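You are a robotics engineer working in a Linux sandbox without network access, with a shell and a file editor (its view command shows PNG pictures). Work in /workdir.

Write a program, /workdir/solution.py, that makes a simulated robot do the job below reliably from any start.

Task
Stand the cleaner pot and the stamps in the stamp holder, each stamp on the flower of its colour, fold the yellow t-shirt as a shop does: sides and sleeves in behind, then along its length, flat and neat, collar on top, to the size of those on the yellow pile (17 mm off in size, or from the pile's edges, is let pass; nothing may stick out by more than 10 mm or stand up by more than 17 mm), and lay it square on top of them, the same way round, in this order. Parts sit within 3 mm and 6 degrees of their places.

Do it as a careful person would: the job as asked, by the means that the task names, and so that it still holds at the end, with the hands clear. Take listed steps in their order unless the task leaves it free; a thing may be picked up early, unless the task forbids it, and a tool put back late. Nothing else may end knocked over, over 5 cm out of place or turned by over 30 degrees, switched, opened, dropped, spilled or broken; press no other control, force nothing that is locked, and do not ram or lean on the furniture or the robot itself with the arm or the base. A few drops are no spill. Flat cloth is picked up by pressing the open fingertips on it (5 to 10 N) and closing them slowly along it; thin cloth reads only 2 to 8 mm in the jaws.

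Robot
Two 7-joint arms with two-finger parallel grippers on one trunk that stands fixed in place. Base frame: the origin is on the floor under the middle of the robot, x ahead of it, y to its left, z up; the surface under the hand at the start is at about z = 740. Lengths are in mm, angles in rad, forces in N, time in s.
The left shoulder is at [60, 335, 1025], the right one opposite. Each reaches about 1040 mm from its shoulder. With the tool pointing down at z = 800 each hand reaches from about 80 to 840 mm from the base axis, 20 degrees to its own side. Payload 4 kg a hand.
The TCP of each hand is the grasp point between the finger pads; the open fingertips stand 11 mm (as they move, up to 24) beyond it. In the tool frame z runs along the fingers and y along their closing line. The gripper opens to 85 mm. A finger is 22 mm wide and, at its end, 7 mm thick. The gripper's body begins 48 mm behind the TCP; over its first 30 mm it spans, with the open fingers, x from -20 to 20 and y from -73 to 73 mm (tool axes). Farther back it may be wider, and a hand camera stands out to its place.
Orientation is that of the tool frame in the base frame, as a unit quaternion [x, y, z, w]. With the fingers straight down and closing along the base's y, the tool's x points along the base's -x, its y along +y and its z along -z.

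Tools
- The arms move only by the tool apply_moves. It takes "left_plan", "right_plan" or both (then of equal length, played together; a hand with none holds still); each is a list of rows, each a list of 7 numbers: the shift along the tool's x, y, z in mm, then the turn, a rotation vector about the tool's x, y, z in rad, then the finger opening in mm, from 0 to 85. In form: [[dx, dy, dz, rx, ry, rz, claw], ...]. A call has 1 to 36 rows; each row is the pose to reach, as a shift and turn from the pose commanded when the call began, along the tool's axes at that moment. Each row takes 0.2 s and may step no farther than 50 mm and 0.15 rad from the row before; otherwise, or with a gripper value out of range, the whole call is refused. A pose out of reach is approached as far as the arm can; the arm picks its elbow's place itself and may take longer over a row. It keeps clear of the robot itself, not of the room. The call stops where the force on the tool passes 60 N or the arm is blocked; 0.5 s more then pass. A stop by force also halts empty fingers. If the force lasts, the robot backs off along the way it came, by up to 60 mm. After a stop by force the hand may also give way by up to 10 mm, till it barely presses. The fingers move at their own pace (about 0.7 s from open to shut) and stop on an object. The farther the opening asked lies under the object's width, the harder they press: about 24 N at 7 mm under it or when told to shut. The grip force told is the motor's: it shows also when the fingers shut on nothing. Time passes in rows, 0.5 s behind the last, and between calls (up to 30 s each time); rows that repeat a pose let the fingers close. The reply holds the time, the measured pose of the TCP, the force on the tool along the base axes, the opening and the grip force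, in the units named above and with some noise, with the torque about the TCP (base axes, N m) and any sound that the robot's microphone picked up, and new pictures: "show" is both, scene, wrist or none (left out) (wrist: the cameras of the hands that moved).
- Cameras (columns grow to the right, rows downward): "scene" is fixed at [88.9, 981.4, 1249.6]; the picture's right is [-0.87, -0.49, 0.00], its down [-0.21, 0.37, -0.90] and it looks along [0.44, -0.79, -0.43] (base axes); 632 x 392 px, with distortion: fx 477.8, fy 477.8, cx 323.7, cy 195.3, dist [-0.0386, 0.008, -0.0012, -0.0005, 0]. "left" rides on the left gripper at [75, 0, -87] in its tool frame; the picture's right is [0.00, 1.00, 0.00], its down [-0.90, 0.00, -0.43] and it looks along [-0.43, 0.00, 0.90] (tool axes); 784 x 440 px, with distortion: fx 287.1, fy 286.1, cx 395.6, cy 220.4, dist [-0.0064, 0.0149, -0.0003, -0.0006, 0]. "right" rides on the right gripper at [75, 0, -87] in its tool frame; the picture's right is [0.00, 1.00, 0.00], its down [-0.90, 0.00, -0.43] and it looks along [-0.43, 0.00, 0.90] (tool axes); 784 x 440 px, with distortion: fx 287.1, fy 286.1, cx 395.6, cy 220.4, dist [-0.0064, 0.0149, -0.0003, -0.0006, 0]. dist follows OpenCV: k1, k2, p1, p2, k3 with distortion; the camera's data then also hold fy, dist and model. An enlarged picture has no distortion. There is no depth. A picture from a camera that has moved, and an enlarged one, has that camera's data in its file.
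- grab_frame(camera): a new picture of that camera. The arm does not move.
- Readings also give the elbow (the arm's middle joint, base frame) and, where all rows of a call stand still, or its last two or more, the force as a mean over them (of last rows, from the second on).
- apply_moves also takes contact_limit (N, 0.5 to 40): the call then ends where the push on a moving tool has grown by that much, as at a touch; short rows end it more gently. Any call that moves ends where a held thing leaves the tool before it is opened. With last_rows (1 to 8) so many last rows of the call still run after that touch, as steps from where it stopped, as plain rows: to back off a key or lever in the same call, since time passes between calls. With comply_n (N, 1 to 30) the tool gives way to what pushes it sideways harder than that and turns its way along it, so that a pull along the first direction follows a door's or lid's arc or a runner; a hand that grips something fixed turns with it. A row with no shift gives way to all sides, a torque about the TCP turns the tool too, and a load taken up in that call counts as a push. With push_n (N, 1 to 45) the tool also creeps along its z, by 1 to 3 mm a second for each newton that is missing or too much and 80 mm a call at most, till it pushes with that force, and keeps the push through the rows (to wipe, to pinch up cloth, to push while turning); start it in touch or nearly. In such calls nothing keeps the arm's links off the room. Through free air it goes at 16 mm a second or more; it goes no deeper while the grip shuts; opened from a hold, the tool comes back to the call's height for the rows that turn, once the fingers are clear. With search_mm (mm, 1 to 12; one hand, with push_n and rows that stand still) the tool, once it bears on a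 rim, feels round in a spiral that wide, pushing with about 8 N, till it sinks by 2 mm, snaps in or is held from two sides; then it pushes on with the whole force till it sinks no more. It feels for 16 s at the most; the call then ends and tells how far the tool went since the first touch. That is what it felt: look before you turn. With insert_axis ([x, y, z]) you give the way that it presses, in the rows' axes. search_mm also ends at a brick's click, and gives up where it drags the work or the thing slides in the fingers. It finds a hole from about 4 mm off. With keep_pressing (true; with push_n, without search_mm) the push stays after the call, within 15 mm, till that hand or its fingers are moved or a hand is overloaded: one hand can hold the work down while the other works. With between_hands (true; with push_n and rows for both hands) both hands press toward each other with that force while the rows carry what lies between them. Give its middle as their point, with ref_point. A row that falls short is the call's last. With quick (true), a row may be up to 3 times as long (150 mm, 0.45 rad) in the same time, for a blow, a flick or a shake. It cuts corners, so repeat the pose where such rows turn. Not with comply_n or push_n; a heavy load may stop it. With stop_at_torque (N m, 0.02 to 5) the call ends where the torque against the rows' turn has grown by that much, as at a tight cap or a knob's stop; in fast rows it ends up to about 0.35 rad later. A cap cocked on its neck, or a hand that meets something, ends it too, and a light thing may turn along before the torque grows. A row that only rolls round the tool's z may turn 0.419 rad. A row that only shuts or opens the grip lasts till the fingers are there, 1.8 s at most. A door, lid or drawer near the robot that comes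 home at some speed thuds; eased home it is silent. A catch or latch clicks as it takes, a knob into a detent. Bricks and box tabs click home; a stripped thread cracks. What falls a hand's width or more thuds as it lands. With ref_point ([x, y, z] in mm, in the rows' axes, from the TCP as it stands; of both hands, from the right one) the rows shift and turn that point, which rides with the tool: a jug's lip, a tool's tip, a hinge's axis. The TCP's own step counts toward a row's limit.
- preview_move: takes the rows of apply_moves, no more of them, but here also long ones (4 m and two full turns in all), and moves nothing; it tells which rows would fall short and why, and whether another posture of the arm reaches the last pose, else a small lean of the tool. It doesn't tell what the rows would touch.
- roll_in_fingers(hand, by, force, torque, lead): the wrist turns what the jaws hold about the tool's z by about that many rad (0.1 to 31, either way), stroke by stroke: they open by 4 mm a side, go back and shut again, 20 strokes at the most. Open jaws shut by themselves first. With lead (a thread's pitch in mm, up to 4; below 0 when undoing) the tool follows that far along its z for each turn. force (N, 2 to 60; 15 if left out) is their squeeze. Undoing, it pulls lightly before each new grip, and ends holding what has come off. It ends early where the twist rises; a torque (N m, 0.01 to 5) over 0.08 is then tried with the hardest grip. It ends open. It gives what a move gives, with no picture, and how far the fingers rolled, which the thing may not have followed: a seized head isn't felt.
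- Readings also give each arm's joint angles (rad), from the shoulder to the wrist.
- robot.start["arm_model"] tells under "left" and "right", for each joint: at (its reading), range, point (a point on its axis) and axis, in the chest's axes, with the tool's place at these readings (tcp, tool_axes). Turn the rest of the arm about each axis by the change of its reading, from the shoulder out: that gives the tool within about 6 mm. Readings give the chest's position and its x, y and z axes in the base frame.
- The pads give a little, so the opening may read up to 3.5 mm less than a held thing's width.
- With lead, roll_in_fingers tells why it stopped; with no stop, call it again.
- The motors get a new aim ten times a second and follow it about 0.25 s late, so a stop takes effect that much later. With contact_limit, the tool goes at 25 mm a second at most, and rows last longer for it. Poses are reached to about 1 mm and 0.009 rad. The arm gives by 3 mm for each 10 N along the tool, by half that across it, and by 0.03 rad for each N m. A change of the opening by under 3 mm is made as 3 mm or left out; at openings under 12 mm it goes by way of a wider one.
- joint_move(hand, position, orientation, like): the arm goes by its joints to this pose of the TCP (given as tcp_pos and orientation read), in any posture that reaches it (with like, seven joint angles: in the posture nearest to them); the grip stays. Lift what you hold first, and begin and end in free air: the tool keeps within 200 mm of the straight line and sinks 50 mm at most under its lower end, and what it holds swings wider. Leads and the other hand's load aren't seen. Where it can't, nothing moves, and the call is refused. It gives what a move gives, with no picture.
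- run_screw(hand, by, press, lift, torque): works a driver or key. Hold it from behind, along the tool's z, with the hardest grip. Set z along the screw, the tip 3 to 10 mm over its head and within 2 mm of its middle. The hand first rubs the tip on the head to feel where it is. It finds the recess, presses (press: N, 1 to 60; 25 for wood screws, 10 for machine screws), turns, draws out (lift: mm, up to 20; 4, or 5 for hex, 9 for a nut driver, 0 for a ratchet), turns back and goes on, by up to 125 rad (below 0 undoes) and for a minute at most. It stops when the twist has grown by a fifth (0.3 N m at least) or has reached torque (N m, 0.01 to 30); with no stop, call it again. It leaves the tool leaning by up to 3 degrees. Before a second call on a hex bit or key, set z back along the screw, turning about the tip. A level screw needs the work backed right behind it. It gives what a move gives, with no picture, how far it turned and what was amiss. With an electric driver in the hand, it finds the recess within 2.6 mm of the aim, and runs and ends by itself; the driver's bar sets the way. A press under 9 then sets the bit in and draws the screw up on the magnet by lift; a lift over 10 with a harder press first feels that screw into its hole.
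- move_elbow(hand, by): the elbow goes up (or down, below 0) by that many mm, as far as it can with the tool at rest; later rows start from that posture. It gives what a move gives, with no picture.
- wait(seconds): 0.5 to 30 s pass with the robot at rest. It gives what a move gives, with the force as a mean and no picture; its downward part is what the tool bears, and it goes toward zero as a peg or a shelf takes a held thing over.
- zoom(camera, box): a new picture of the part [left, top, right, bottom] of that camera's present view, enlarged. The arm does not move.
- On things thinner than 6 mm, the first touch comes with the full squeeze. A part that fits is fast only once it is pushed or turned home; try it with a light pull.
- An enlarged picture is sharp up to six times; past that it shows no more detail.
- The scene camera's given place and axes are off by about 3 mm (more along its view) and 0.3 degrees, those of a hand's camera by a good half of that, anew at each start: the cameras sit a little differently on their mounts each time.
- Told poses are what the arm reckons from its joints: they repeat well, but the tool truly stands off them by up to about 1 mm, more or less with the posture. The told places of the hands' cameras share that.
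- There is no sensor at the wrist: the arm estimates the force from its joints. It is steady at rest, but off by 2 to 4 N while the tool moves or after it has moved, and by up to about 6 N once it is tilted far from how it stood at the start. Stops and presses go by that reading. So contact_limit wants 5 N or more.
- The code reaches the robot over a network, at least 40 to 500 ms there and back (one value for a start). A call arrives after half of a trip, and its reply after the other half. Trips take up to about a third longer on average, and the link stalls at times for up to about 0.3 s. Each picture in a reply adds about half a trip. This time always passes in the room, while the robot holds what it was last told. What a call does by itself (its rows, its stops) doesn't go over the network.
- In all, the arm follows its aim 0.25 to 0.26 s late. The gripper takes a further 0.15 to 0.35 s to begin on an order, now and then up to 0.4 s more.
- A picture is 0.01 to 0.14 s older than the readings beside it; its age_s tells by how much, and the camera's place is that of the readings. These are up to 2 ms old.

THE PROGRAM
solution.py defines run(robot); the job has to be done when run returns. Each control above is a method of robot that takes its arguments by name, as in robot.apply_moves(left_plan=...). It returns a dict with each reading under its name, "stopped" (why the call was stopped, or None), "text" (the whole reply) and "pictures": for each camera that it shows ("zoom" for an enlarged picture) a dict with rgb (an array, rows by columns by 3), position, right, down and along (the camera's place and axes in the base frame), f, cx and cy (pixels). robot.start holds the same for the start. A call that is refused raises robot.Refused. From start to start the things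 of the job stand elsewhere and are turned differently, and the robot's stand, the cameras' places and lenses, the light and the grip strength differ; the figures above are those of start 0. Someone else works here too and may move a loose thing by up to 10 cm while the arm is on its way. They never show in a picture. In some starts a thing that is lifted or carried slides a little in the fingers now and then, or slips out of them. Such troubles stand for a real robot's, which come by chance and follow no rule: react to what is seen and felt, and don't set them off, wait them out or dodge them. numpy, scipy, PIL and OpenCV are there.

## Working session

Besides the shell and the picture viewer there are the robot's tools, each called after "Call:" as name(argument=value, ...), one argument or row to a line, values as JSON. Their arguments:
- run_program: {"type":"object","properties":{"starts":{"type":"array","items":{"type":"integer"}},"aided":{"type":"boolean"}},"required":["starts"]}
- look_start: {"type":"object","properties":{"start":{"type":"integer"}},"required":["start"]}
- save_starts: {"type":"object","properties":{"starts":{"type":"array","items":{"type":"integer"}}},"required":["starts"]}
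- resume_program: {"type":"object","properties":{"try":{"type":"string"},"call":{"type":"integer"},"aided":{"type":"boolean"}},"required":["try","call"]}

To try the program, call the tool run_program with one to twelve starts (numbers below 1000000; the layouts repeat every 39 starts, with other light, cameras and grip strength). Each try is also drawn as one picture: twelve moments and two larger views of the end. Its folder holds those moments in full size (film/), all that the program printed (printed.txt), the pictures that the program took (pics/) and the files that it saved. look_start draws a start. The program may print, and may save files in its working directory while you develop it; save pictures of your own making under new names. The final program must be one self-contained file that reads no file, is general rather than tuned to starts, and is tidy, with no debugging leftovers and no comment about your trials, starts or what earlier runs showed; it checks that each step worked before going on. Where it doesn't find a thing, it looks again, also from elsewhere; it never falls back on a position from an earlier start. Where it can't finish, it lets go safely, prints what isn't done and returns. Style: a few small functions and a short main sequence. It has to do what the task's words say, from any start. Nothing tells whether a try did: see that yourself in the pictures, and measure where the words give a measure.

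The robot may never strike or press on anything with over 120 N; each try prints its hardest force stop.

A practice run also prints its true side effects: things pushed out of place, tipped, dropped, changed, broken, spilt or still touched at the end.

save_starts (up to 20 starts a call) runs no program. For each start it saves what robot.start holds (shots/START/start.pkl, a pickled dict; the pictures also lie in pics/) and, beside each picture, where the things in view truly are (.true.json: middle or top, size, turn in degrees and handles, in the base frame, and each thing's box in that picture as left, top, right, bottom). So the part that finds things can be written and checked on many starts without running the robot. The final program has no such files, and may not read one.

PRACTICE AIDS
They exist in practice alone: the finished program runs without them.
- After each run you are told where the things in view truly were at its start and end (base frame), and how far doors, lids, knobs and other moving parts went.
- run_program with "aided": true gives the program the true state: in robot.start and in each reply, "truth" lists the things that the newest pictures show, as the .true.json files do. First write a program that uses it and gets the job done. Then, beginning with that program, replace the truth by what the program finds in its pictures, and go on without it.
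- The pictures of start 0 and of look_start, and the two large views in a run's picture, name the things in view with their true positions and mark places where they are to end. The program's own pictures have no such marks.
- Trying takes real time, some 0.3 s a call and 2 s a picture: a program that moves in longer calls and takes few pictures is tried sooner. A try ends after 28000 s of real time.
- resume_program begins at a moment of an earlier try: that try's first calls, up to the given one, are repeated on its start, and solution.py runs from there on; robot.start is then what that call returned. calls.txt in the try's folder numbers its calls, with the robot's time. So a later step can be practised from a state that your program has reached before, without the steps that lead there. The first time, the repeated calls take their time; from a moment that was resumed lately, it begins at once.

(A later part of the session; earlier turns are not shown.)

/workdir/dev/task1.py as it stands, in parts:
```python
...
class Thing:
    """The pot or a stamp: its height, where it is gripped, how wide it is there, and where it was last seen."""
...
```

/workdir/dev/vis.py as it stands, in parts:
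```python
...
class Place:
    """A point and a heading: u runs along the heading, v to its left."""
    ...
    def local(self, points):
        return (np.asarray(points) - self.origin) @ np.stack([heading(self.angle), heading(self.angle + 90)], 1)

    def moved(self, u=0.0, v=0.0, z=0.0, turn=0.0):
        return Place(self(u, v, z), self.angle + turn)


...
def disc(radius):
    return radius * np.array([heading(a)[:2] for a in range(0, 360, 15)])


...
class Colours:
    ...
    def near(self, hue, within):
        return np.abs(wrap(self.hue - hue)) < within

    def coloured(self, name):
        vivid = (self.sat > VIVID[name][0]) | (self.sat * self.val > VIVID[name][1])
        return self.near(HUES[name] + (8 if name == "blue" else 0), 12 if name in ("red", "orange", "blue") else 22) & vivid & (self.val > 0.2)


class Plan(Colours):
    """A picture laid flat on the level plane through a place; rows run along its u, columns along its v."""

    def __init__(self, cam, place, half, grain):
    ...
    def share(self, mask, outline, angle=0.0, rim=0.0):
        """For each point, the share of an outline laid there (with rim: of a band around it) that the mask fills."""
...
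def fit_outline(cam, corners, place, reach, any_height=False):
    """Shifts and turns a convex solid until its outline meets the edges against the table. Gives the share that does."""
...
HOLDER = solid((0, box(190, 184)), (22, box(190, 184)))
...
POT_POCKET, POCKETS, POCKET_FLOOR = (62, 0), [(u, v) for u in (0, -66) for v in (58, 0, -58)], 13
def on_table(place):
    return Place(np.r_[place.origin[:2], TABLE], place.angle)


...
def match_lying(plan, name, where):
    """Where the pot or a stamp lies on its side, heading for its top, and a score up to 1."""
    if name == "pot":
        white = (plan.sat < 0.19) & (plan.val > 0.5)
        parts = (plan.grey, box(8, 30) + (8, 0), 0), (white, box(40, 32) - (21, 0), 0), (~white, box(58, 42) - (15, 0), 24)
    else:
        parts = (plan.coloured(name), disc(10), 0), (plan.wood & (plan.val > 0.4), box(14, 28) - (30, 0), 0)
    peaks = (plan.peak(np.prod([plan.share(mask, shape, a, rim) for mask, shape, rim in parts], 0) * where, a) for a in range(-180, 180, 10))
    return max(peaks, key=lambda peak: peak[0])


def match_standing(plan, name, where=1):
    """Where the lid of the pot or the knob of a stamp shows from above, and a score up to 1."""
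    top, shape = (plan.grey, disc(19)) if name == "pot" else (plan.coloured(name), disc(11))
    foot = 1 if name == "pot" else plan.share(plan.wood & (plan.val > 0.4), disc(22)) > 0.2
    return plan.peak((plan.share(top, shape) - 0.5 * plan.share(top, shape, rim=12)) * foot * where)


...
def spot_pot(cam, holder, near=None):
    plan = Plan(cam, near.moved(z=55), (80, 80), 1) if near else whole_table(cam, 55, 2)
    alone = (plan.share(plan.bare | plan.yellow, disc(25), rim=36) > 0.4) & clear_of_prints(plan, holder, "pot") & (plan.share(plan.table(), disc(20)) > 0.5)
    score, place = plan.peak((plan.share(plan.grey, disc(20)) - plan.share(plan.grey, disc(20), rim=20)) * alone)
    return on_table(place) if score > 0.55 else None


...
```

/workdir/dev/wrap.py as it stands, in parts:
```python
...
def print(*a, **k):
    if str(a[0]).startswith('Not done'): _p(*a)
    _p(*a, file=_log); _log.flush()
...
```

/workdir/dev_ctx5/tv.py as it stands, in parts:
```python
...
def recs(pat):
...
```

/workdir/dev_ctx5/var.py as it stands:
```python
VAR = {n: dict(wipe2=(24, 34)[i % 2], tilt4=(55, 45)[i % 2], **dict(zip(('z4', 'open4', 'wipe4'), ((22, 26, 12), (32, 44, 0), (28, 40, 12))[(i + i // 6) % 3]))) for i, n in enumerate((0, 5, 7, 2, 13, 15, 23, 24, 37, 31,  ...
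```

```bash
cd /workdir && python3 - <<'E'
p='dev/vis.py'; s=open(p).read()
s=s.replace('''    top, shape = (plan.grey, disc(19)) if name == "pot" else (plan.coloured(name), disc(11))
    foot = 1 if name == "pot" else plan.share(plan.wood & (plan.val > 0.4), disc(22)) > 0.2
''','''    top, shape = (plan.grey, disc(19)) if name == "pot" else (plan.knob(name), disc(11))
    foot = 1 if name == "pot" else plan.share(plan.wood, disc(22)) > 0.3
''')
s=s.replace('''& vivid & (self.val > 0.2)
''','''& vivid & (self.val > 0.2)

    def knob(self, name):
        """As coloured, with the glare that takes the colour out of a pink knob."""
        return self.coloured(name) | (name == "pink") & self.near(290, 60) & (self.val > 0.7)
''')
s=s.replace("parts = (plan.coloured(name), disc(10), 0)","parts = (plan.knob(name), disc(10), 0)")
s=s.replace("disc(25), rim=36) > 0.4) &","disc(25), rim=36) > 0.47) &").replace("""rim=20)) * alone)
    return on_table(place) if score > 0.55""","""rim=20)) * alone)
    return on_table(place) if score > 0.65""")
open(p,'w').write(s)
E
cat > /tmp/a.py <<'E'
exec(open('/workdir/dev/tv.py').read())
import collections
H={}; S=collections.defaultdict(list); N=collections.defaultdict(list)
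for d,r in recs('02[01]_*'):
    if 'holder' in r['T']: H[d]=Place(r['T']['holder']['centre'][:2]+[740],0)
    if r['tag']!='lacks' or 'dist' in r['cam']: continue
    sh,pl=fit_outline(r['cam'],HOLDER,H[d],6)
    for name,at in zip(['pot','purple','pink','orange','red','blue','green'],[POT_POCKET]+POCKETS):
        th=Thing(name); pk=pl.moved(*at,POCKET_FLOOR); t=r['T'].get('cleaner' if name=='pot' else name)
        plan=Plan(r['cam'],pk.moved(z=th.top-3),(45,45),0.5); s,top=match_standing(plan,name); o=pk.local(top()); w=plan.share(plan.wood,disc(22))[90,90]
        seated=t and np.hypot(*pk.local(t['centre']))<7 and t['tilt']<5 and t['centre'][2] in (777,782)
        (S if seated else N)[name].append((s,*o,np.hypot(*o),w))
        if not seated and s>.5 and np.hypot(*o)<7: print(d,r['n'],name,s,o,t)
for n in S:
    a=np.array(S[n]); b=np.array(N[n]); print(n,len(a),'score',np.round(np.percentile(a[:,0],[0,50])*100),'off',a[:,1:3].mean(0),a[:,3].max().round(1),'wood',a[:,4].min().round(2),'| empty',len(b),np.round(b[b[:,3]<6,0].max(initial=0),2),np.percentile(b[:,4],95).round(2))
E
python3 /tmp/a.py | cut -c1-220
```

```text
020_start235 10 pink 0.8417037129402161 [1. 0.] {'name': 'pink fabric stamp', 'centre': [425.0, 325.0, 764.0], 'size': [40.0, 32.0, 48.0], 'yaw': -80.0, 'tilt': 0, 'foot_top_z': [740.0, 788.0]}
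020_start235 32 pink 0.8423394560813904 [ 1. -0.] {'name': 'pink fabric stamp', 'centre': [425.0, 325.0, 764.0], 'size': [40.0, 32.0, 48.0], 'yaw': -80.0, 'tilt': 0, 'foot_top_z': [740.0, 788.0]}
020_start235 52 pink 0.8563254475593567 [1.5 0. ] {'name': 'pink fabric stamp', 'centre': [425.0, 325.0, 764.0], 'size': [40.0, 32.0, 48.0], 'yaw': -80.0, 'tilt': 0, 'foot_top_z': [740.0, 788.0]}
020_start235 70 pink 0.8556897640228271 [1.5 0. ] {'name': 'pink fabric stamp', 'centre': [425.0, 325.0, 764.0], 'size': [40.0, 32.0, 48.0], 'yaw': -80.0, 'tilt': 0, 'foot_top_z': [740.0, 788.0]}
020_start235 87 pink 0.8556897640228271 [1.5 0. ] {'name': 'pink fabric stamp', 'centre': [522.0, 475.0, 755.0], 'size': [40.0, 32.0, 48.0], 'yaw': 132.0, 'tilt': 99, 'foot_top_z': [735.0, 774.0]}
020_start237 10 pink 0.8506039381027222 [1.5 0. ] {'name': 'pink fabric stamp', 'centre': [495.0, 108.0, 764.0], 'size': [40.0, 32.0, 48.0], 'yaw': -91.0, 'tilt': 0, 'foot_top_z': [740.0, 788.0]}
020_start237 32 pink 0.8544182777404785 [1. 0.] {'name': 'pink fabric stamp', 'centre': [495.0, 108.0, 764.0], 'size': [40.0, 32.0, 48.0], 'yaw': -91.0, 'tilt': 0, 'foot_top_z': [740.0, 788.0]}
020_start237 42 pink 0.846789538860321 [1. 0.] {'name': 'pink fabric stamp', 'centre': [495.0, 108.0, 764.0], 'size': [40.0, 32.0, 48.0], 'yaw': -91.0, 'tilt': 0, 'foot_top_z': [740.0, 788.0]}
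020_start238 10 pink 0.8003814220428467 [2.5 0.5] {'name': 'pink fabric stamp', 'centre': [427.0, 251.0, 764.0], 'size': [40.0, 32.0, 48.0], 'yaw': 51.0, 'tilt': 0, 'foot_top_z': [740.0, 788.0]}
020_start238 32 pink 0.8181818127632141 [ 1.  -0.5] {'name': 'pink fabric stamp', 'centre': [427.0, 251.0, 764.0], 'size': [40.0, 32.0, 48.0], 'yaw': 51.0, 'tilt': 0, 'foot_top_z': [740.0, 788.0]}
020_start238 44 pink 0.7914811968803406 [2. 1.] {'name': 'pink fabric stamp', 'centre': [427.0, 251.0, 764.0], 'size': [40.0, 32.0, 48.0], 'yaw': 51.0, 'tilt': 0, 'foot_top_z': [740.0, 788.0]}
020_start240 10 pink 0.833439290523529 [1.  0.5] {'name': 'pink fabric stamp', 'centre': [384.0, 230.0, 764.0], 'size': [40.0, 32.0, 48.0], 'yaw': -79.0, 'tilt': 0, 'foot_top_z': [740.0, 788.0]}
020_start240 32 pink 0.8328035473823547 [1.5 0. ] {'name': 'pink fabric stamp', 'centre': [384.0, 230.0, 764.0], 'size': [40.0, 32.0, 48.0], 'yaw': -79.0, 'tilt': 0, 'foot_top_z': [740.0, 788.0]}
020_start240 44 pink 0.8308963775634766 [ 1.5 -0.5] {'name': 'pink fabric stamp', 'centre': [384.0, 230.0, 764.0], 'size': [40.0, 32.0, 48.0], 'yaw': -79.0, 'tilt': 0, 'foot_top_z': [740.0, 788.0]}
020_start240 56 pink 0.8315320611000061 [ 1.5 -0. ] {'name': 'pink fabric stamp', 'centre': [384.0, 230.0, 764.0], 'size': [40.0, 32.0, 48.0], 'yaw': -79.0, 'tilt': 0, 'foot_top_z': [740.0, 788.0]}
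020_start240 68 pink 0.8328035473823547 [1.5 0. ] {'name': 'pink fabric stamp', 'centre': [384.0, 230.0, 764.0], 'size': [40.0, 32.0, 48.0], 'yaw': -79.0, 'tilt': 0, 'foot_top_z': [740.0, 788.0]}
020_start240 80 pink 0.8302606344223022 [ 1.5 -0. ] {'name': 'pink fabric stamp', 'centre': [384.0, 230.0, 764.0], 'size': [40.0, 32.0, 48.0], 'yaw': -79.0, 'tilt': 0, 'foot_top_z': [740.0, 788.0]}
020_start240 92 pink 0.8328035473823547 [1.5 0. ] {'name': 'pink fabric stamp', 'centre': [384.0, 230.0, 764.0], 'size': [40.0, 32.0, 48.0], 'yaw': -79.0, 'tilt': 0, 'foot_top_z': [740.0, 788.0]}
020_start240 104 pink 0.8308963775634766 [1.5 0. ] {'name': 'pink fabric stamp', 'centre': [384.0, 230.0, 764.0], 'size': [40.0, 32.0, 48.0], 'yaw': -79.0, 'tilt': 0, 'foot_top_z': [740.0, 788.0]}
020_start240 116 pink 0.8308963775634766 [1.5 0. ] {'name': 'pink fabric stamp', 'centre': [384.0, 230.0, 764.0], 'size': [40.0, 32.0, 48.0], 'yaw': -79.0, 'tilt': 0, 'foot_top_z': [740.0, 788.0]}
020_start240 128 pink 0.8302606344223022 [ 1.5 -0. ] {'name': 'pink fabric stamp', 'centre': [384.0, 230.0, 764.0], 'size': [40.0, 32.0, 48.0], 'yaw': -79.0, 'tilt': 0, 'foot_top_z': [740.0, 788.0]}
020_start240 140 pink 0.8372536301612854 [ 1.5 -0. ] {'name': 'pink fabric stamp', 'centre': [384.0, 230.0, 764.0], 'size': [40.0, 32.0, 48.0], 'yaw': -79.0, 'tilt': 0, 'foot_top_z': [740.0, 788.0]}
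020_start242 10 pink 0.8277177214622498 [1.5 0. ] {'name': 'pink fabric stamp', 'centre': [393.0, 314.0, 764.0], 'size': [40.0, 32.0, 48.0], 'yaw': -69.0, 'tilt': 0, 'foot_top_z': [740.0, 788.0]}
020_start242 32 pink 0.7660521268844604 [ 1.  -0.5] {'name': 'pink fabric stamp', 'centre': [393.0, 314.0, 764.0], 'size': [40.0, 32.0, 48.0], 'yaw': -69.0, 'tilt': 0, 'foot_top_z': [740.0, 788.0]}
020_start243 10 pink 0.8785759210586548 [1.  0.5] {'name': 'pink fabric stamp', 'centre': [384.0, 315.0, 764.0], 'size': [40.0, 32.0, 48.0], 'yaw': -96.0, 'tilt': 0, 'foot_top_z': [740.0, 788.0]}
020_start243 29 pink 0.872218668460846 [ 1.5 -0. ] {'name': 'pink fabric stamp', 'centre': [384.0, 315.0, 764.0], 'size': [40.0, 32.0, 48.0], 'yaw': -96.0, 'tilt': 0, 'foot_top_z': [740.0, 788.0]}
020_start243 39 pink 0.8690400123596191 [1. 0.] {'name': 'pink fabric stamp', 'centre': [384.0, 315.0, 764.0], 'size': [40.0, 32.0, 48.0], 'yaw': -96.0, 'tilt': 0, 'foot_top_z': [740.0, 788.0]}
020_start243 49 pink 0.8753973245620728 [1. 0.] {'name': 'pink fabric stamp', 'centre': [384.0, 315.0, 764.0], 'size': [40.0, 32.0, 48.0], 'yaw': -96.0, 'tilt': 0, 'foot_top_z': [740.0, 788.0]}
020_start243 59 pink 0.8728544116020203 [1.  0.5] {'name': 'pink fabric stamp', 'centre': [384.0, 315.0, 764.0], 'size': [40.0, 32.0, 48.0], 'yaw': -96.0, 'tilt': 0, 'foot_top_z': [740.0, 788.0]}
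020_start243 69 pink 0.8792116641998291 [ 1. -0.] {'name': 'pink fabric stamp', 'centre': [384.0, 315.0, 764.0], 'size': [40.0, 32.0, 48.0], 'yaw': -96.0, 'tilt': 0, 'foot_top_z': [740.0, 788.0]}
020_start243 79 pink 0.8715829253196716 [ 1. -0.] {'name': 'pink fabric stamp', 'centre': [384.0, 315.0, 764.0], 'size': [40.0, 32.0, 48.0], 'yaw': -96.0, 'tilt': 0, 'foot_top_z': [740.0, 788.0]}
020_start243 89 pink 0.8741258382797241 [1.  0.5] {'name': 'pink fabric stamp', 'centre': [384.0, 315.0, 764.0], 'size': [40.0, 32.0, 48.0], 'yaw': -96.0, 'tilt': 0, 'foot_top_z': [740.0, 788.0]}
020_start243 99 pink 0.8741258382797241 [1.  0.5] {'name': 'pink fabric stamp', 'centre': [384.0, 315.0, 764.0], 'size': [40.0, 32.0, 48.0], 'yaw': -96.0, 'tilt': 0, 'foot_top_z': [740.0, 788.0]}
020_start243 109 pink 0.8715829253196716 [1.5 0.5] {'name': 'pink fabric stamp', 'centre': [384.0, 315.0, 764.0], 'size': [40.0, 32.0, 48.0], 'yaw': -96.0, 'tilt': 0, 'foot_top_z': [740.0, 788.0]}
020_start243 119 pink 0.8760330080986023 [ 1. -0.] {'name': 'pink fabric stamp', 'centre': [384.0, 315.0, 764.0], 'size': [40.0, 32.0, 48.0], 'yaw': -96.0, 'tilt': 0, 'foot_top_z': [740.0, 788.0]}
020_start244 10 pink 0.8677685856819153 [1. 0.] {'name': 'pink fabric stamp', 'centre': [323.0, 141.0, 764.0], 'size': [40.0, 32.0, 48.0], 'yaw': -59.0, 'tilt': 0, 'foot_top_z': [740.0, 788.0]}
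020_start244 29 pink 0.867132842540741 [ 1.5 -0. ] {'name': 'pink fabric stamp', 'centre': [323.0, 141.0, 764.0], 'size': [40.0, 32.0, 48.0], 'yaw': -59.0, 'tilt': 0, 'foot_top_z': [740.0, 788.0]}
020_start244 39 pink 0.8595041036605835 [1. 0.] {'name': 'pink fabric stamp', 'centre': [323.0, 141.0, 764.0], 'size': [40.0, 32.0, 48.0], 'yaw': -59.0, 'tilt': 0, 'foot_top_z': [740.0, 788.0]}
020_start244 49 pink 0.867132842540741 [1. 0.] {'name': 'pink fabric stamp', 'centre': [323.0, 141.0, 764.0], 'size': [40.0, 32.0, 48.0], 'yaw': -59.0, 'tilt': 0, 'foot_top_z': [740.0, 788.0]}
020_start244 59 pink 0.8639541864395142 [1.5 0. ] {'name': 'pink fabric stamp', 'centre': [323.0, 141.0, 764.0], 'size': [40.0, 32.0, 48.0], 'yaw': -59.0, 'tilt': 0, 'foot_top_z': [740.0, 788.0]}
020_start244 69 pink 0.862047016620636 [ 1. -0.] {'name': 'pink fabric stamp', 'centre': [323.0, 141.0, 764.0], 'size': [40.0, 32.0, 48.0], 'yaw': -59.0, 'tilt': 0, 'foot_top_z': [740.0, 788.0]}
020_start244 79 pink 0.8658614158630371 [ 1.5 -0. ] {'name': 'pink fabric stamp', 'centre': [323.0, 141.0, 764.0], 'size': [40.0, 32.0, 48.0], 'yaw': -59.0, 'tilt': 0, 'foot_top_z': [740.0, 788.0]}
020_start244 89 pink 0.867132842540741 [ 1.5 -0. ] {'name': 'pink fabric stamp', 'centre': [323.0, 141.0, 764.0], 'size': [40.0, 32.0, 48.0], 'yaw': -59.0, 'tilt': 0, 'foot_top_z': [740.0, 788.0]}
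020_start244 99 pink 0.8645899295806885 [ 1.5 -0. ] {'name': 'pink fabric stamp', 'centre': [323.0, 141.0, 764.0], 'size': [40.0, 32.0, 48.0], 'yaw': -59.0, 'tilt': 0, 'foot_top_z': [740.0, 788.0]}
020_start244 109 pink 0.8728544116020203 [ 1. -0.] {'name': 'pink fabric stamp', 'centre': [323.0, 141.0, 764.0], 'size': [40.0, 32.0, 48.0], 'yaw': -59.0, 'tilt': 0, 'foot_top_z': [740.0, 788.0]}
020_start244 119 pink 0.8614112734794617 [ 1.5 -0. ] {'name': 'pink fabric stamp', 'centre': [323.0, 141.0, 764.0], 'size': [40.0, 32.0, 48.0], 'yaw': -59.0, 'tilt': 0, 'foot_top_z': [740.0, 788.0]}
020_start245 10 pink 0.8372536301612854 [1.5 0. ] {'name': 'pink fabric stamp', 'centre': [360.0, 231.0, 764.0], 'size': [40.0, 32.0, 48.0], 'yaw': -72.0, 'tilt': 0, 'foot_top_z': [740.0, 788.0]}
020_start245 32 pink 0.8359822034835815 [ 1.5 -0. ] {'name': 'pink fabric stamp', 'centre': [360.0, 231.0, 764.0], 'size': [40.0, 32.0, 48.0], 'yaw': -72.0, 'tilt': 0, 'foot_top_z': [740.0, 788.0]}
021_start248 10 pink 0.8258105516433716 [1. 0.] {'name': 'pink fabric stamp', 'centre': [551.0, 169.0, 764.0], 'size': [40.0, 32.0, 48.0], 'yaw': -83.0, 'tilt': 0, 'foot_top_z': [740.0, 788.0]}
021_start248 32 pink 0.8277177214622498 [1. 0.] {'name': 'pink fabric stamp', 'centre': [551.0, 169.0, 764.0], 'size': [40.0, 32.0, 48.0], 'yaw': -83.0, 'tilt': 0, 'foot_top_z': [740.0, 788.0]}
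021_start248 44 pink 0.8347107172012329 [1.5 0. ] {'name': 'pink fabric stamp', 'centre': [551.0, 169.0, 764.0], 'size': [40.0, 32.0, 48.0], 'yaw': -83.0, 'tilt': 0, 'foot_top_z': [740.0, 788.0]}
021_start248 56 pink 0.8264462351799011 [1.5 0. ] {'name': 'pink fabric stamp', 'centre': [551.0, 169.0, 764.0], 'size': [40.0, 32.0, 48.0], 'yaw': -83.0, 'tilt': 0, 'foot_top_z': [740.0, 788.0]}
021_start248 68 pink 0.8283534646034241 [1.5 0. ] {'name': 'pink fabric stamp', 'centre': [551.0, 169.0, 764.0], 'size': [40.0, 32.0, 48.0], 'yaw': -83.0, 'tilt': 0, 'foot_top_z': [740.0, 788.0]}
021_start248 80 pink 0.8321678042411804 [ 1.5 -0. ] {'name': 'pink fabric stamp', 'centre': [551.0, 169.0, 764.0], 'size': [40.0, 32.0, 48.0], 'yaw': -83.0, 'tilt': 0, 'foot_top_z': [740.0, 788.0]}
021_start248 92 pink 0.8296248912811279 [1.5 0. ] {'name': 'pink fabric stamp', 'centre': [551.0, 169.0, 764.0], 'size': [40.0, 32.0, 48.0], 'yaw': -83.0, 'tilt': 0, 'foot_top_z': [740.0, 788.0]}
021_start248 104 pink 0.8283534646034241 [ 1. -0.] {'name': 'pink fabric stamp', 'centre': [551.0, 169.0, 764.0], 'size': [40.0, 32.0, 48.0], 'yaw': -83.0, 'tilt': 0, 'foot_top_z': [740.0, 788.0]}
021_start248 116 pink 0.8302606344223022 [1.5 0. ] {'name': 'pink fabric stamp', 'centre': [551.0, 169.0, 764.0], 'size': [40.0, 32.0, 48.0], 'yaw': -83.0, 'tilt': 0, 'foot_top_z': [740.0, 788.0]}
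021_start248 128 pink 0.8283534646034241 [ 1.5 -0.5] {'name': 'pink fabric stamp', 'centre': [551.0, 169.0, 764.0], 'size': [40.0, 32.0, 48.0], 'yaw': -83.0, 'tilt': 0, 'foot_top_z': [740.0, 788.0]}
021_start248 140 pink 0.8321678042411804 [1. 0.] {'name': 'pink fabric stamp', 'centre': [551.0, 169.0, 764.0], 'size': [40.0, 32.0, 48.0], 'yaw': -83.0, 'tilt': 0, 'foot_top_z': [740.0, 788.0]}
021_start250 10 pink 0.8792116641998291 [ 1. -0.] {'name': 'pink fabric stamp', 'centre': [436.0, 240.0, 764.0], 'size': [40.0, 32.0, 48.0], 'yaw': -96.0, 'tilt': 0, 'foot_top_z': [740.0, 788.0]}
021_start250 32 pink 0.8525111079216003 [ 1.5 -0. ] {'name': 'pink fabric stamp', 'centre': [436.0, 240.0, 764.0], 'size': [40.0, 32.0, 48.0], 'yaw': -96.0, 'tilt': 0, 'foot_top_z': [740.0, 788.0]}
021_start250 88 pink 0.8544182777404785 [ 1.  -0.5] {'name': 'pink fabric stamp', 'centre': [436.0, 240.0, 764.0], 'size': [40.0, 32.0, 48.0], 'yaw': -96.0, 'tilt': 0, 'foot_top_z': [740.0, 788.0]}
021_start250 107 pink 0.8544182777404785 [ 1.5 -0. ] {'name': 'pink fabric stamp', 'centre': [436.0, 240.0, 764.0], 'size': [40.0, 32.0, 48.0], 'yaw': -96.0, 'tilt': 0, 'foot_top_z': [740.0, 788.0]}
021_start250 129 pink 0.8601398468017578 [1.5 0. ] {'name': 'pink fabric stamp', 'centre': [436.0, 240.0, 764.0], 'size': [40.0, 32.0, 48.0], 'yaw': -96.0, 'tilt': 0, 'foot_top_z': [740.0, 788.0]}
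021_start250 147 pink 0.8601398468017578 [1.5 0. ] {'name': 'pink fabric stamp', 'centre': [436.0, 240.0, 764.0], 'size': [40.0, 32.0, 48.0], 'yaw': -96.0, 'tilt': 0, 'foot_top_z': [740.0, 788.0]}
021_start250 190 pink 0.8588683605194092 [ 1.5 -0. ] {'name': 'pink fabric stamp', 'centre': [561.0, 544.0, 764.0], 'size': [40.0, 32.0, 48.0], 'yaw': 28.0, 'tilt': 0, 'foot_top_z': [740.0, 788.0]}
021_start251 10 pink 0.8022885918617249 [1. 0.] {'name': 'pink fabric stamp', 'centre': [372.0, 222.0, 764.0], 'size': [40.0, 32.0, 48.0], 'yaw': -92.0, 'tilt': 0, 'foot_top_z': [740.0, 788.0]}
021_start251 32 pink 0.8022885918617249 [1. 0.] {'name': 'pink fabric stamp', 'centre': [372.0, 222.0, 764.0], 'size': [40.0, 32.0, 48.0], 'yaw': -92.0, 'tilt': 0, 'foot_top_z': [740.0, 788.0]}
021_start251 53 pink 0.8016528487205505 [ 0.5 -0.5] {'name': 'pink fabric stamp', 'centre': [372.0, 222.0, 764.0], 'size': [40.0, 32.0, 48.0], 'yaw': -92.0, 'tilt': 0, 'foot_top_z': [740.0, 788.0]}
021_start251 69 pink 0.8048315048217773 [ 1.  -0.5] {'name': 'pink fabric stamp', 'centre': [372.0, 222.0, 764.0], 'size': [40.0, 32.0, 48.0], 'yaw': -92.0, 'tilt': 0, 'foot_top_z': [740.0, 788.0]}
021_start251 86 pink 0.8080101609230042 [1.5 0. ] {'name': 'pink fabric stamp', 'centre': [372.0, 222.0, 764.0], 'size': [40.0, 32.0, 48.0], 'yaw': -92.0, 'tilt': 0, 'foot_top_z': [740.0, 788.0]}
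021_start251 104 pink 0.8099173307418823 [0.5 0. ] {'name': 'pink fabric stamp', 'centre': [372.0, 222.0, 764.0], 'size': [40.0, 32.0, 48.0], 'yaw': -92.0, 'tilt': 0, 'foot_top_z': [740.0, 788.0]}
021_start252 10 pink 0.8607755899429321 [ 1. -0.] {'name': 'pink fabric stamp', 'centre': [475.0, 227.0, 764.0], 'size': [40.0, 32.0, 48.0], 'yaw': -52.0, 'tilt': 0, 'foot_top_z': [740.0, 788.0]}
021_start253 10 pink 0.833439290523529 [ 1. -0.] {'name': 'pink fabric stamp', 'centre': [483.0, 341.0, 764.0], 'size': [40.0, 32.0, 48.0], 'yaw': -52.0, 'tilt': 0, 'foot_top_z': [740.0, 788.0]}
021_start253 32 pink 0.8302606344223022 [ 1.5 -0. ] {'name': 'pink fabric stamp', 'centre': [483.0, 341.0, 764.0], 'size': [40.0, 32.0, 48.0], 'yaw': -52.0, 'tilt': 0, 'foot_top_z': [740.0, 788.0]}
021_start253 62 pink 0.8258105516433716 [1. 0.] {'name': 'pink fabric stamp', 'centre': [483.0, 341.0, 764.0], 'size': [40.0, 32.0, 48.0], 'yaw': -52.0, 'tilt': 0, 'foot_top_z': [740.0, 788.0]}
021_start253 81 pink 0.8239033222198486 [ 1. -0.] {'name': 'pink fabric stamp', 'centre': [483.0, 341.0, 764.0], 'size': [40.0, 32.0, 48.0], 'yaw': -52.0, 'tilt': 0, 'foot_top_z': [740.0, 788.0]}
021_start253 109 pink 0.8264462351799011 [1. 0.] {'name': 'pink fabric stamp', 'centre': [483.0, 341.0, 764.0], 'size': [40.0, 32.0, 48.0], 'yaw': -52.0, 'tilt': 0, 'foot_top_z': [740.0, 788.0]}
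021_start253 127 pink 0.8296248912811279 [1. 0.] {'name': 'pink fabric stamp', 'centre': [483.0, 341.0, 764.0], 'size': [40.0, 32.0, 48.0], 'yaw': -52.0, 'tilt': 0, 'foot_top_z': [740.0, 788.0]}
021_start254 10 pink 0.8404322862625122 [1. 0.] {'name': 'pink fabric stamp', 'centre': [458.0, 195.0, 764.0], 'size': [40.0, 32.0, 48.0], 'yaw': -103.0, 'tilt': 0, 'foot_top_z': [740.0, 788.0]}
021_start254 32 pink 0.8436108827590942 [ 1. -0.] {'name': 'pink fabric stamp', 'centre': [458.0, 195.0, 764.0], 'size': [40.0, 32.0, 48.0], 'yaw': -103.0, 'tilt': 0, 'foot_top_z': [740.0, 788.0]}
021_start254 62 pink 0.8512396216392517 [1.5 0. ] {'name': 'pink fabric stamp', 'centre': [458.0, 195.0, 764.0], 'size': [40.0, 32.0, 48.0], 'yaw': -103.0, 'tilt': 0, 'foot_top_z': [740.0, 788.0]}
021_start254 81 pink 0.8486967086791992 [ 1. -0.] {'name': 'pink fabric stamp', 'centre': [458.0, 195.0, 764.0], 'size': [40.0, 32.0, 48.0], 'yaw': -103.0, 'tilt': 0, 'foot_top_z': [740.0, 788.0]}
021_start254 97 pink 0.8480610251426697 [ 1.5 -0. ] {'name': 'pink fabric stamp', 'centre': [458.0, 195.0, 764.0], 'size': [40.0, 32.0, 48.0], 'yaw': -103.0, 'tilt': 0, 'foot_top_z': [740.0, 788.0]}
021_start254 170 pink 0.8499681949615479 [ 1. -0.] {'name': 'pink fabric stamp', 'centre': [458.0, 195.0, 764.0], 'size': [40.0, 32.0, 48.0], 'yaw': -103.0, 'tilt': 0, 'foot_top_z': [740.0, 788.0]}
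021_start254 187 pink 0.8366178870201111 [1.5 0. ] {'name': 'pink fabric stamp', 'centre': [774.0, 352.0, 778.0], 'size': [40.0, 32.0, 48.0], 'yaw': -123.0, 'tilt': 90, 'foot_top_z': [762.0, 794.0]}
021_start254 227 pink 0.8480610251426697 [1.5 0. ] {'name': 'pink fabric stamp', 'centre': [541.0, 633.0, 764.0], 'size': [40.0, 32.0, 48.0], 'yaw': 9.0, 'tilt': 0, 'foot_top_z': [740.0, 788.0]}
021_start254 314 pink 0.8308963775634766 [1.5 0. ] {'name': 'pink fabric stamp', 'centre': [539.0, 592.0, 764.0], 'size': [40.0, 32.0, 48.0], 'yaw': -151.0, 'tilt': 0, 'foot_top_z': [740.0, 788.0]}
021_start254 356 pink 0.8378893733024597 [ 1. -0.] {'name': 'pink fabric stamp', 'centre': [539.0, 592.0, 764.0], 'size': [40.0, 32.0, 48.0], 'yaw': 29.0, 'tilt': 0, 'foot_top_z': [740.0, 788.0]}
021_start254 438 pink 0.7603305578231812 [2.  1.5] {'name': 'pink fabric stamp', 'centre': [546.0, 677.0, 764.0], 'size': [40.0, 32.0, 48.0], 'yaw': 30.0, 'tilt': 0, 'foot_top_z': [740.0, 788.0]}
pot 61 score [98. 99.] off [-1.8  0.1] 2.5 wood 0.02 | empty 72 0.0 0.93
purple 53 score [100. 100.] off [ 0.3 -0.5] 2.5 wood 0.41 | empty 80 0.0 0.57
pink 39 score [100. 100.] off [0.2 0.1] 1.4 wood 0.45 | empty 94 0.88 0.47
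orange 32 score [ 80. 100.] off [0.3 0.3] 3.2 wood 0.73 | empty 101 0.0 0.57
red 19 score [100. 100.] off [ 0.9 -1. ] 2.1 wood 0.25 | empty 114 0.0 0.28
blue 9 score [ 90. 100.] off [0.8 0.3] 1.8 wood 0.29 | empty 124 0.0 0.31
green 3 score [92. 93.] off [2.  1.5] 2.9 wood 0.22 | empty 130 0.0 0.11
```

```bash
cd /workdir && wc -l dev/*.py && cat dev/build.sh && cat dev/var.py && cat dev/lib.py
```

```text
   198 dev/base.py
    31 dev/c1.py
    37 dev/common.py
    38 dev/dbg.py
    16 dev/e1.py
    27 dev/e2.py
    60 dev/e3.py
    99 dev/e4.py
   109 dev/e5.py
    32 dev/e6.py
   106 dev/e7.py
   101 dev/e8.py
    13 dev/ev1.py
    10 dev/lg.py
   260 dev/lib.py
   177 dev/lib_old.py
    65 dev/mock.py
     9 dev/op4.py
    20 dev/piles.py
    13 dev/plan0.py
    79 dev/s1.py
    76 dev/s2.py
    17 dev/sheet.py
    19 dev/show.py
    13 dev/sk.py
     1 dev/start7.py
    29 dev/t1.py
    11 dev/t2.py
    18 dev/t3.py
    14 dev/t4.py
    10 dev/t5.py
    37 dev/t6.py
    20 dev/t7.py
    20 dev/t8.py
    18 dev/tags.py
   247 dev/task1.py
   245 dev/task2.py
    30 dev/tv.py
     1 dev/var.py
   307 dev/vis.py
   116 dev/wrap.py
  2749 total
#!/bin/sh
cd /workdir/dev
if [ "$1" = final ]; then cat lib.py vis.py task1.py task2.py > ../solution.py; else cat lib.py vis.py task1.py task2.py wrap.py var.py $1 > ../solution.py; fi
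python3 -m pyflakes ../solution.py 2>/dev/null; python3 -m py_compile ../solution.py
VAR = {n: dict(drops=0.45) for n in range(39)}
from collections import Counter

import cv2
import numpy as np
from scipy.optimize import least_squares, linear_sum_assignment
from scipy.spatial.transform import Rotation

HANDS = ("left", "right")
Z = np.array([0.0, 0.0, 1.0])
DOWN = Rotation.from_quat([0, 1, 0, 0])
FINGER, WRIST = 24.0, 309.0
UPPER_ARM, FOREARM = 420.8, 314.3
EYE, SIGHT = np.array([75.0, 0.0, -111.0]), np.array([-0.2, 0.0, 0.98])
TILTS = sorted(np.arange(-60, 66, 1.0), key=lambda t: abs(t - 0.1))
TABLE, CLEAR = 740.0, 850.0


class Undone(Exception):
    pass


def heading(angle):
    return np.array([np.cos(np.radians(angle)), np.sin(np.radians(angle)), 0.0])


def bearing(v):
    return np.degrees(np.arctan2(v[1], v[0]))


def wrap(angle, period=360):
    return (angle + period / 2) % period - period / 2


def ease(t):
    t = np.clip(t, 0, 1)
    return t * t * (3 - 2 * t)


def steps(n):
    return np.arange(1, n + 1) / n


def pose(tip, yaw, claw, tilt=(0, 0)):
    """Fingertip place, tilt (the way the fingers point off the vertical, degrees), yaw (0: camera at -x) and opening."""
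    return np.r_[tip, tilt[0], tilt[1], yaw, claw].astype(float)


def raised(p, by=0.0, claw=None):
    return np.r_[p[:3] + by * Z, p[3:6], p[6] if claw is None else claw]


def moved(p, by):
    return np.r_[p[:3] + by, p[3:]]


def backed(p, by, claw=None):
    return np.r_[p[:3] - by * axis_of(p), p[3:6], p[6] if claw is None else claw]


def turn_of(p):
    return Rotation.from_rotvec(np.radians([p[4], -p[3], 0])) * Rotation.from_euler("z", p[5], degrees=True) * DOWN


def axis_of(p):
    angle = np.radians(np.hypot(p[3], p[4]))
    return np.r_[np.radians(p[3:5]) * np.sinc(angle / np.pi), -np.cos(angle)]


def tcp_of(p):
    return p[:3] - FINGER * axis_of(p)


class Arm:
    def __init__(self, start, hand):
        m = start["arm_model"][hand]
        self.hand, self.side = hand, 1 if hand == "left" else -1
        self.at, self.limit = np.array(m["at"]), np.array(m["range"])
        self.point, self.axis = np.array(m["point"]) + start["chest position"], np.array(m["axis"])
        self.tcp, self.axes = np.array(m["tcp"]) + start["chest position"], np.array(m["tool_axes"]).T
        self.shoulder = self.point[1]
        self.parked = pose((420, 560 * self.side, 1000), 180, 85)

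    def forward(self, q):
        turns = Rotation.from_rotvec(self.axis * (q - self.at)[:, None]).as_matrix()
        r, t, joints = np.eye(3), np.zeros(3), []
        for turn, p in zip(turns, self.point):
            joints.append(r @ p + t)
            t = t + r @ (p - turn @ p)
            r = r @ turn
        return r @ self.tcp + t, r @ self.axes, np.array(joints)

    def wrist(self, p):
        return p[:3] - (WRIST + FINGER) * axis_of(p)

    def middle_yaw(self, p):
        return bearing(self.wrist(p) - self.shoulder) + 180

    def posture(self, p, swivel=15.0):
        """Joint angles for a pose, with the elbow up and a little outward."""
        want = turn_of(p).as_matrix()
        along = self.wrist(p) - self.shoulder
        out = heading(bearing(along) + 90 * self.side)
        up = np.cross(along / np.linalg.norm(along), out) * self.side
        normal = out * np.cos(np.radians(swivel)) - up * np.sin(np.radians(swivel))

        def miss(q):
            tcp, axes, joints = self.forward(q)
            return np.r_[tcp - tcp_of(p), 200 * (axes - want).ravel(), 0.03 * (joints[3] - joints[1]) @ normal]
        low, high = self.limit[:, 0] + 0.06, self.limit[:, 1] - 0.06
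        low[3] = 0.25
        roll = -self.side * np.radians(wrap(p[5] - self.middle_yaw(p)))
        seed = np.clip([-np.radians(bearing(along)) * self.side, 0.7, 0, 1.2, 0, 1.2, roll], low + 0.01, high - 0.01)
        return least_squares(miss, seed, bounds=(low, high), max_nfev=40).x

    def strain(self, p):
        """How far a pose lies outside the arm's comfortable range; not above 0 within it."""
        along, axis = self.wrist(p) - self.shoulder, axis_of(p)
        d, out = np.linalg.norm(along), heading(bearing(along))
        slope = np.arccos(np.clip((d * d + FOREARM ** 2 - UPPER_ARM ** 2) / (2 * d * FOREARM), -1, 1)) - np.arcsin(along[2] / d)
        bend = np.arccos(np.clip((out * np.cos(slope) - Z * np.sin(slope)) @ axis, -1, 1))
        pitch = np.arctan2(-axis[2], axis @ out) - slope
        return max(d - 715, 275 - d, 300 * (bend - 1.9), 300 * (0.2 - pitch), 2 * (abs(p[5] - self.middle_yaw(p)) - 160))

    def easiest(self, poses):
        """The first pose that the arm reaches well, else the one that strains it least."""
        tried = []
        for p in poses:
            tried.append((self.strain(p), p))
            if tried[-1][0] <= 0:
                break
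        return min(tried, key=lambda t: t[0])[1]

    def eased(self, p, way=None):
        """The pose with the least extra tilt (along way, else along the arm) that the arm reaches well."""
        way = heading(bearing(p[:3] - self.shoulder)) if way is None else way
        return self.easiest(p + np.r_[0, 0, 0, tilt * way[:2], 0, 0] for tilt in TILTS)

    def viewpoint(self, centre, distance, yaw=180):
        """A pose that has a point in the upper half of the picture, clear of the fingers, seen as steeply as the arm allows."""
        way = heading(bearing(centre - self.shoulder))
        turns = (pose((0, 0, 0), yaw, 85, tilt * way - 11 * heading(yaw)) for tilt in TILTS)
        return self.easiest(np.r_[centre - turn_of(p).apply(EYE + distance * SIGHT), p[3:]] for p in turns)


class Rig:
    def __init__(self, robot):
        self.robot, self.read = robot, dict(robot.start)
        self.arms = {h: Arm(robot.start, h) for h in HANDS}
        self.mounts = {h: self.mount(h, robot.start["pictures"][h]) for h in HANDS}
        self.gains, self.nearer = {}, dict.fromkeys(HANDS, 0.0)
        self.claw = {h: float(np.clip(self.read[h + "_width"], 0, 85)) for h in HANDS}

    def take(self, reply):
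        self.read.update(reply)
        return reply

    def width(self, hand):
        return self.read[hand + "_width"]

    def in_tool(self, hand, way):
        return Rotation.from_quat(self.read[hand + "_orientation"]).inv().apply(way)

    def mount(self, hand, cam):
        axes = {k: self.in_tool(hand, cam[k]) for k in ("right", "down", "along")}
        return dict(cam, position=self.in_tool(hand, np.subtract(cam["position"], self.read[hand + "_tcp_pos"])), **axes)

    def at(self, hand):
        turn = Rotation.from_quat(self.read[hand + "_orientation"])
        z, arm = turn.apply(Z), self.arms[hand]
        tilt = heading(bearing(z)) * np.degrees(np.arccos(np.clip(-z[2], -1, 1)))
        x = (Rotation.from_rotvec(np.radians([-tilt[1], tilt[0], 0])) * turn).apply([-1, 0, 0])
        p = pose(self.read[hand + "_tcp_pos"] + FINGER * z, bearing(x), self.claw[hand], tilt)
        near = arm.middle_yaw(p) - arm.side * np.degrees(self.read[hand + "_joint angles"][6])
        p[5] = near + wrap(p[5] - near)
        return p

    def rows(self, hand, poses):
        back = Rotation.from_quat(self.read[hand + "_orientation"]).inv()
        return [np.r_[back.apply(tcp_of(p) - self.read[hand + "_tcp_pos"]), (back * turn_of(p)).as_rotvec(), p[6]].tolist() for p in poses]

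    def play(self, **call):
        try:
            reply = self.take(self.robot.apply_moves(**call))
        except self.robot.Refused:
            self.take(self.robot.wait(seconds=0.5))
            return False
        return not reply["stopped"] and "out of reach" not in reply["text"]

    def go(self, ways, step=46.0, **options):
        """Takes the hands through their lists of poses, together. False if they were stopped or fell short."""
        ways = {h: np.atleast_2d(w) for h, w in ways.items()}
        tracks = {h: [self.at(h)] for h in ways}
        for i in range(max(map(len, ways.values()))):
            legs = {h: (tracks[h][-1], w[min(i, len(w) - 1)]) for h, w in ways.items()}
            n = max(max(np.linalg.norm(tcp_of(b) - tcp_of(a)) / step, np.linalg.norm((b - a)[3:6]) / 7.5) for a, b in legs.values())
            for h, (a, b) in legs.items():
                tracks[h] += [np.r_[(a + (b - a) * t)[:6], b[6]] for t in steps(max(1, int(np.ceil(n))))]
        for i in range(1, len(next(iter(tracks.values()))), 36):
            self.claw.update({h: t[i:i + 36][-1][6] for h, t in tracks.items()})
            if not self.play(**{h + "_plan": self.rows(h, t[i:i + 36]) for h, t in tracks.items()}, **options):
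                return False
        return True

    def jump(self, hand, p):
        try:
            self.take(self.robot.joint_move(hand=hand, position=tcp_of(p).tolist(), orientation=turn_of(p).as_quat().tolist(),
                                            like=self.arms[hand].posture(p).tolist()))
        except self.robot.Refused:
            pass
        return self.go({hand: p})

    def over(self, hand, p):
        return self.arms[hand].eased(raised(p, max(CLEAR - p[2], 0)))

    def travel(self, **goals):
        """Takes hands to their poses above the things on the table; a hand without a goal gets out of the way first."""
        in_way = any(h not in goals and np.abs(self.at(h) - a.parked)[:6].max() > 20 for h, a in self.arms.items())
        for group in ({h: raised(a.parked, claw=self.claw[h]) for h, a in self.arms.items() if in_way}, goals):
            ways = {h: [raised(self.over(h, self.at(h)), claw=p[6]), self.over(h, p), p] for h, p in group.items()}
            if ways and not self.go(ways):
                self.go({h: self.arms[h].eased(raised(self.at(h), 50)) for h in group})
                if not all(self.jump(h, self.over(h, p)) and self.go({h: p}) for h, p in group.items()):
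                    raise Undone("an arm cannot get to its place")

    def look(self, hand, centre=None, radius=None):
        """A picture from a hand's camera; with a centre and a radius, of that part alone."""
        if centre is None:
            cam = self.robot.grab_frame(camera=hand)["pictures"][hand]
            self.gains.setdefault(hand, white_balance(cam["rgb"]))
        else:
            mount, point = self.mounts[hand], self.in_tool(hand, centre - self.read[hand + "_tcp_pos"])
            size = np.array(mount["rgb"].shape[1::-1])
            middle, half = np.clip(project(mount, point), 20, size - 20), radius * mount["f"] / np.linalg.norm(point - mount["position"])
            corners = np.clip([middle - half, middle + half], 0, size)
            cam = self.robot.zoom(camera=hand, box=corners.astype(int).ravel().tolist())["pictures"]["zoom"]
        return dict(cam, position=cam["position"] + self.nearer[hand] * np.array(cam["along"]), gain=exposed(cam["rgb"], self.gains[hand]), claw=self.claw[hand])

    def view(self, hand, centre, distance, yaw=180):
        self.travel(**{hand: self.arms[hand].viewpoint(np.asarray(centre, float), distance, yaw)})
        return self.look(hand)

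    def search(self, hands, spot, what, first=(630, 335, 580)):
        """Looks over the table from one place after another until spot finds something in a picture."""
        for x, y, distance in (first, (760, 335, 540), (440, 335, 520), (600, 40, 600), (440, 40, 520), (460, 560, 420), (620, 260, 400)):
            for hand in hands:
                found = spot(self.view(hand, (x, y * self.arms[hand].side, TABLE), distance))
                if found is not None:
                    return found
        raise Undone(f"the {what} is nowhere to be seen")


def project(cam, pts):
    d = np.asarray(pts, float) - cam["position"]
    z = np.maximum(d @ cam["along"], 1e-3)
    x, y = d @ cam["right"] / z, d @ cam["down"] / z
    k1, k2, p1, p2, k3 = cam.get("dist", np.zeros(5))
    r2 = np.minimum(x * x + y * y, 4.0)
    s = 1 + r2 * (k1 + r2 * (k2 + r2 * k3))
    return np.stack([cam["cx"] + cam["f"] * (x * s + 2 * p1 * x * y + p2 * (r2 + 2 * x * x)),
                     cam["cy"] + cam.get("fy", cam["f"]) * (y * s + p1 * (r2 + 2 * y * y) + 2 * p2 * x * y)], -1)
```

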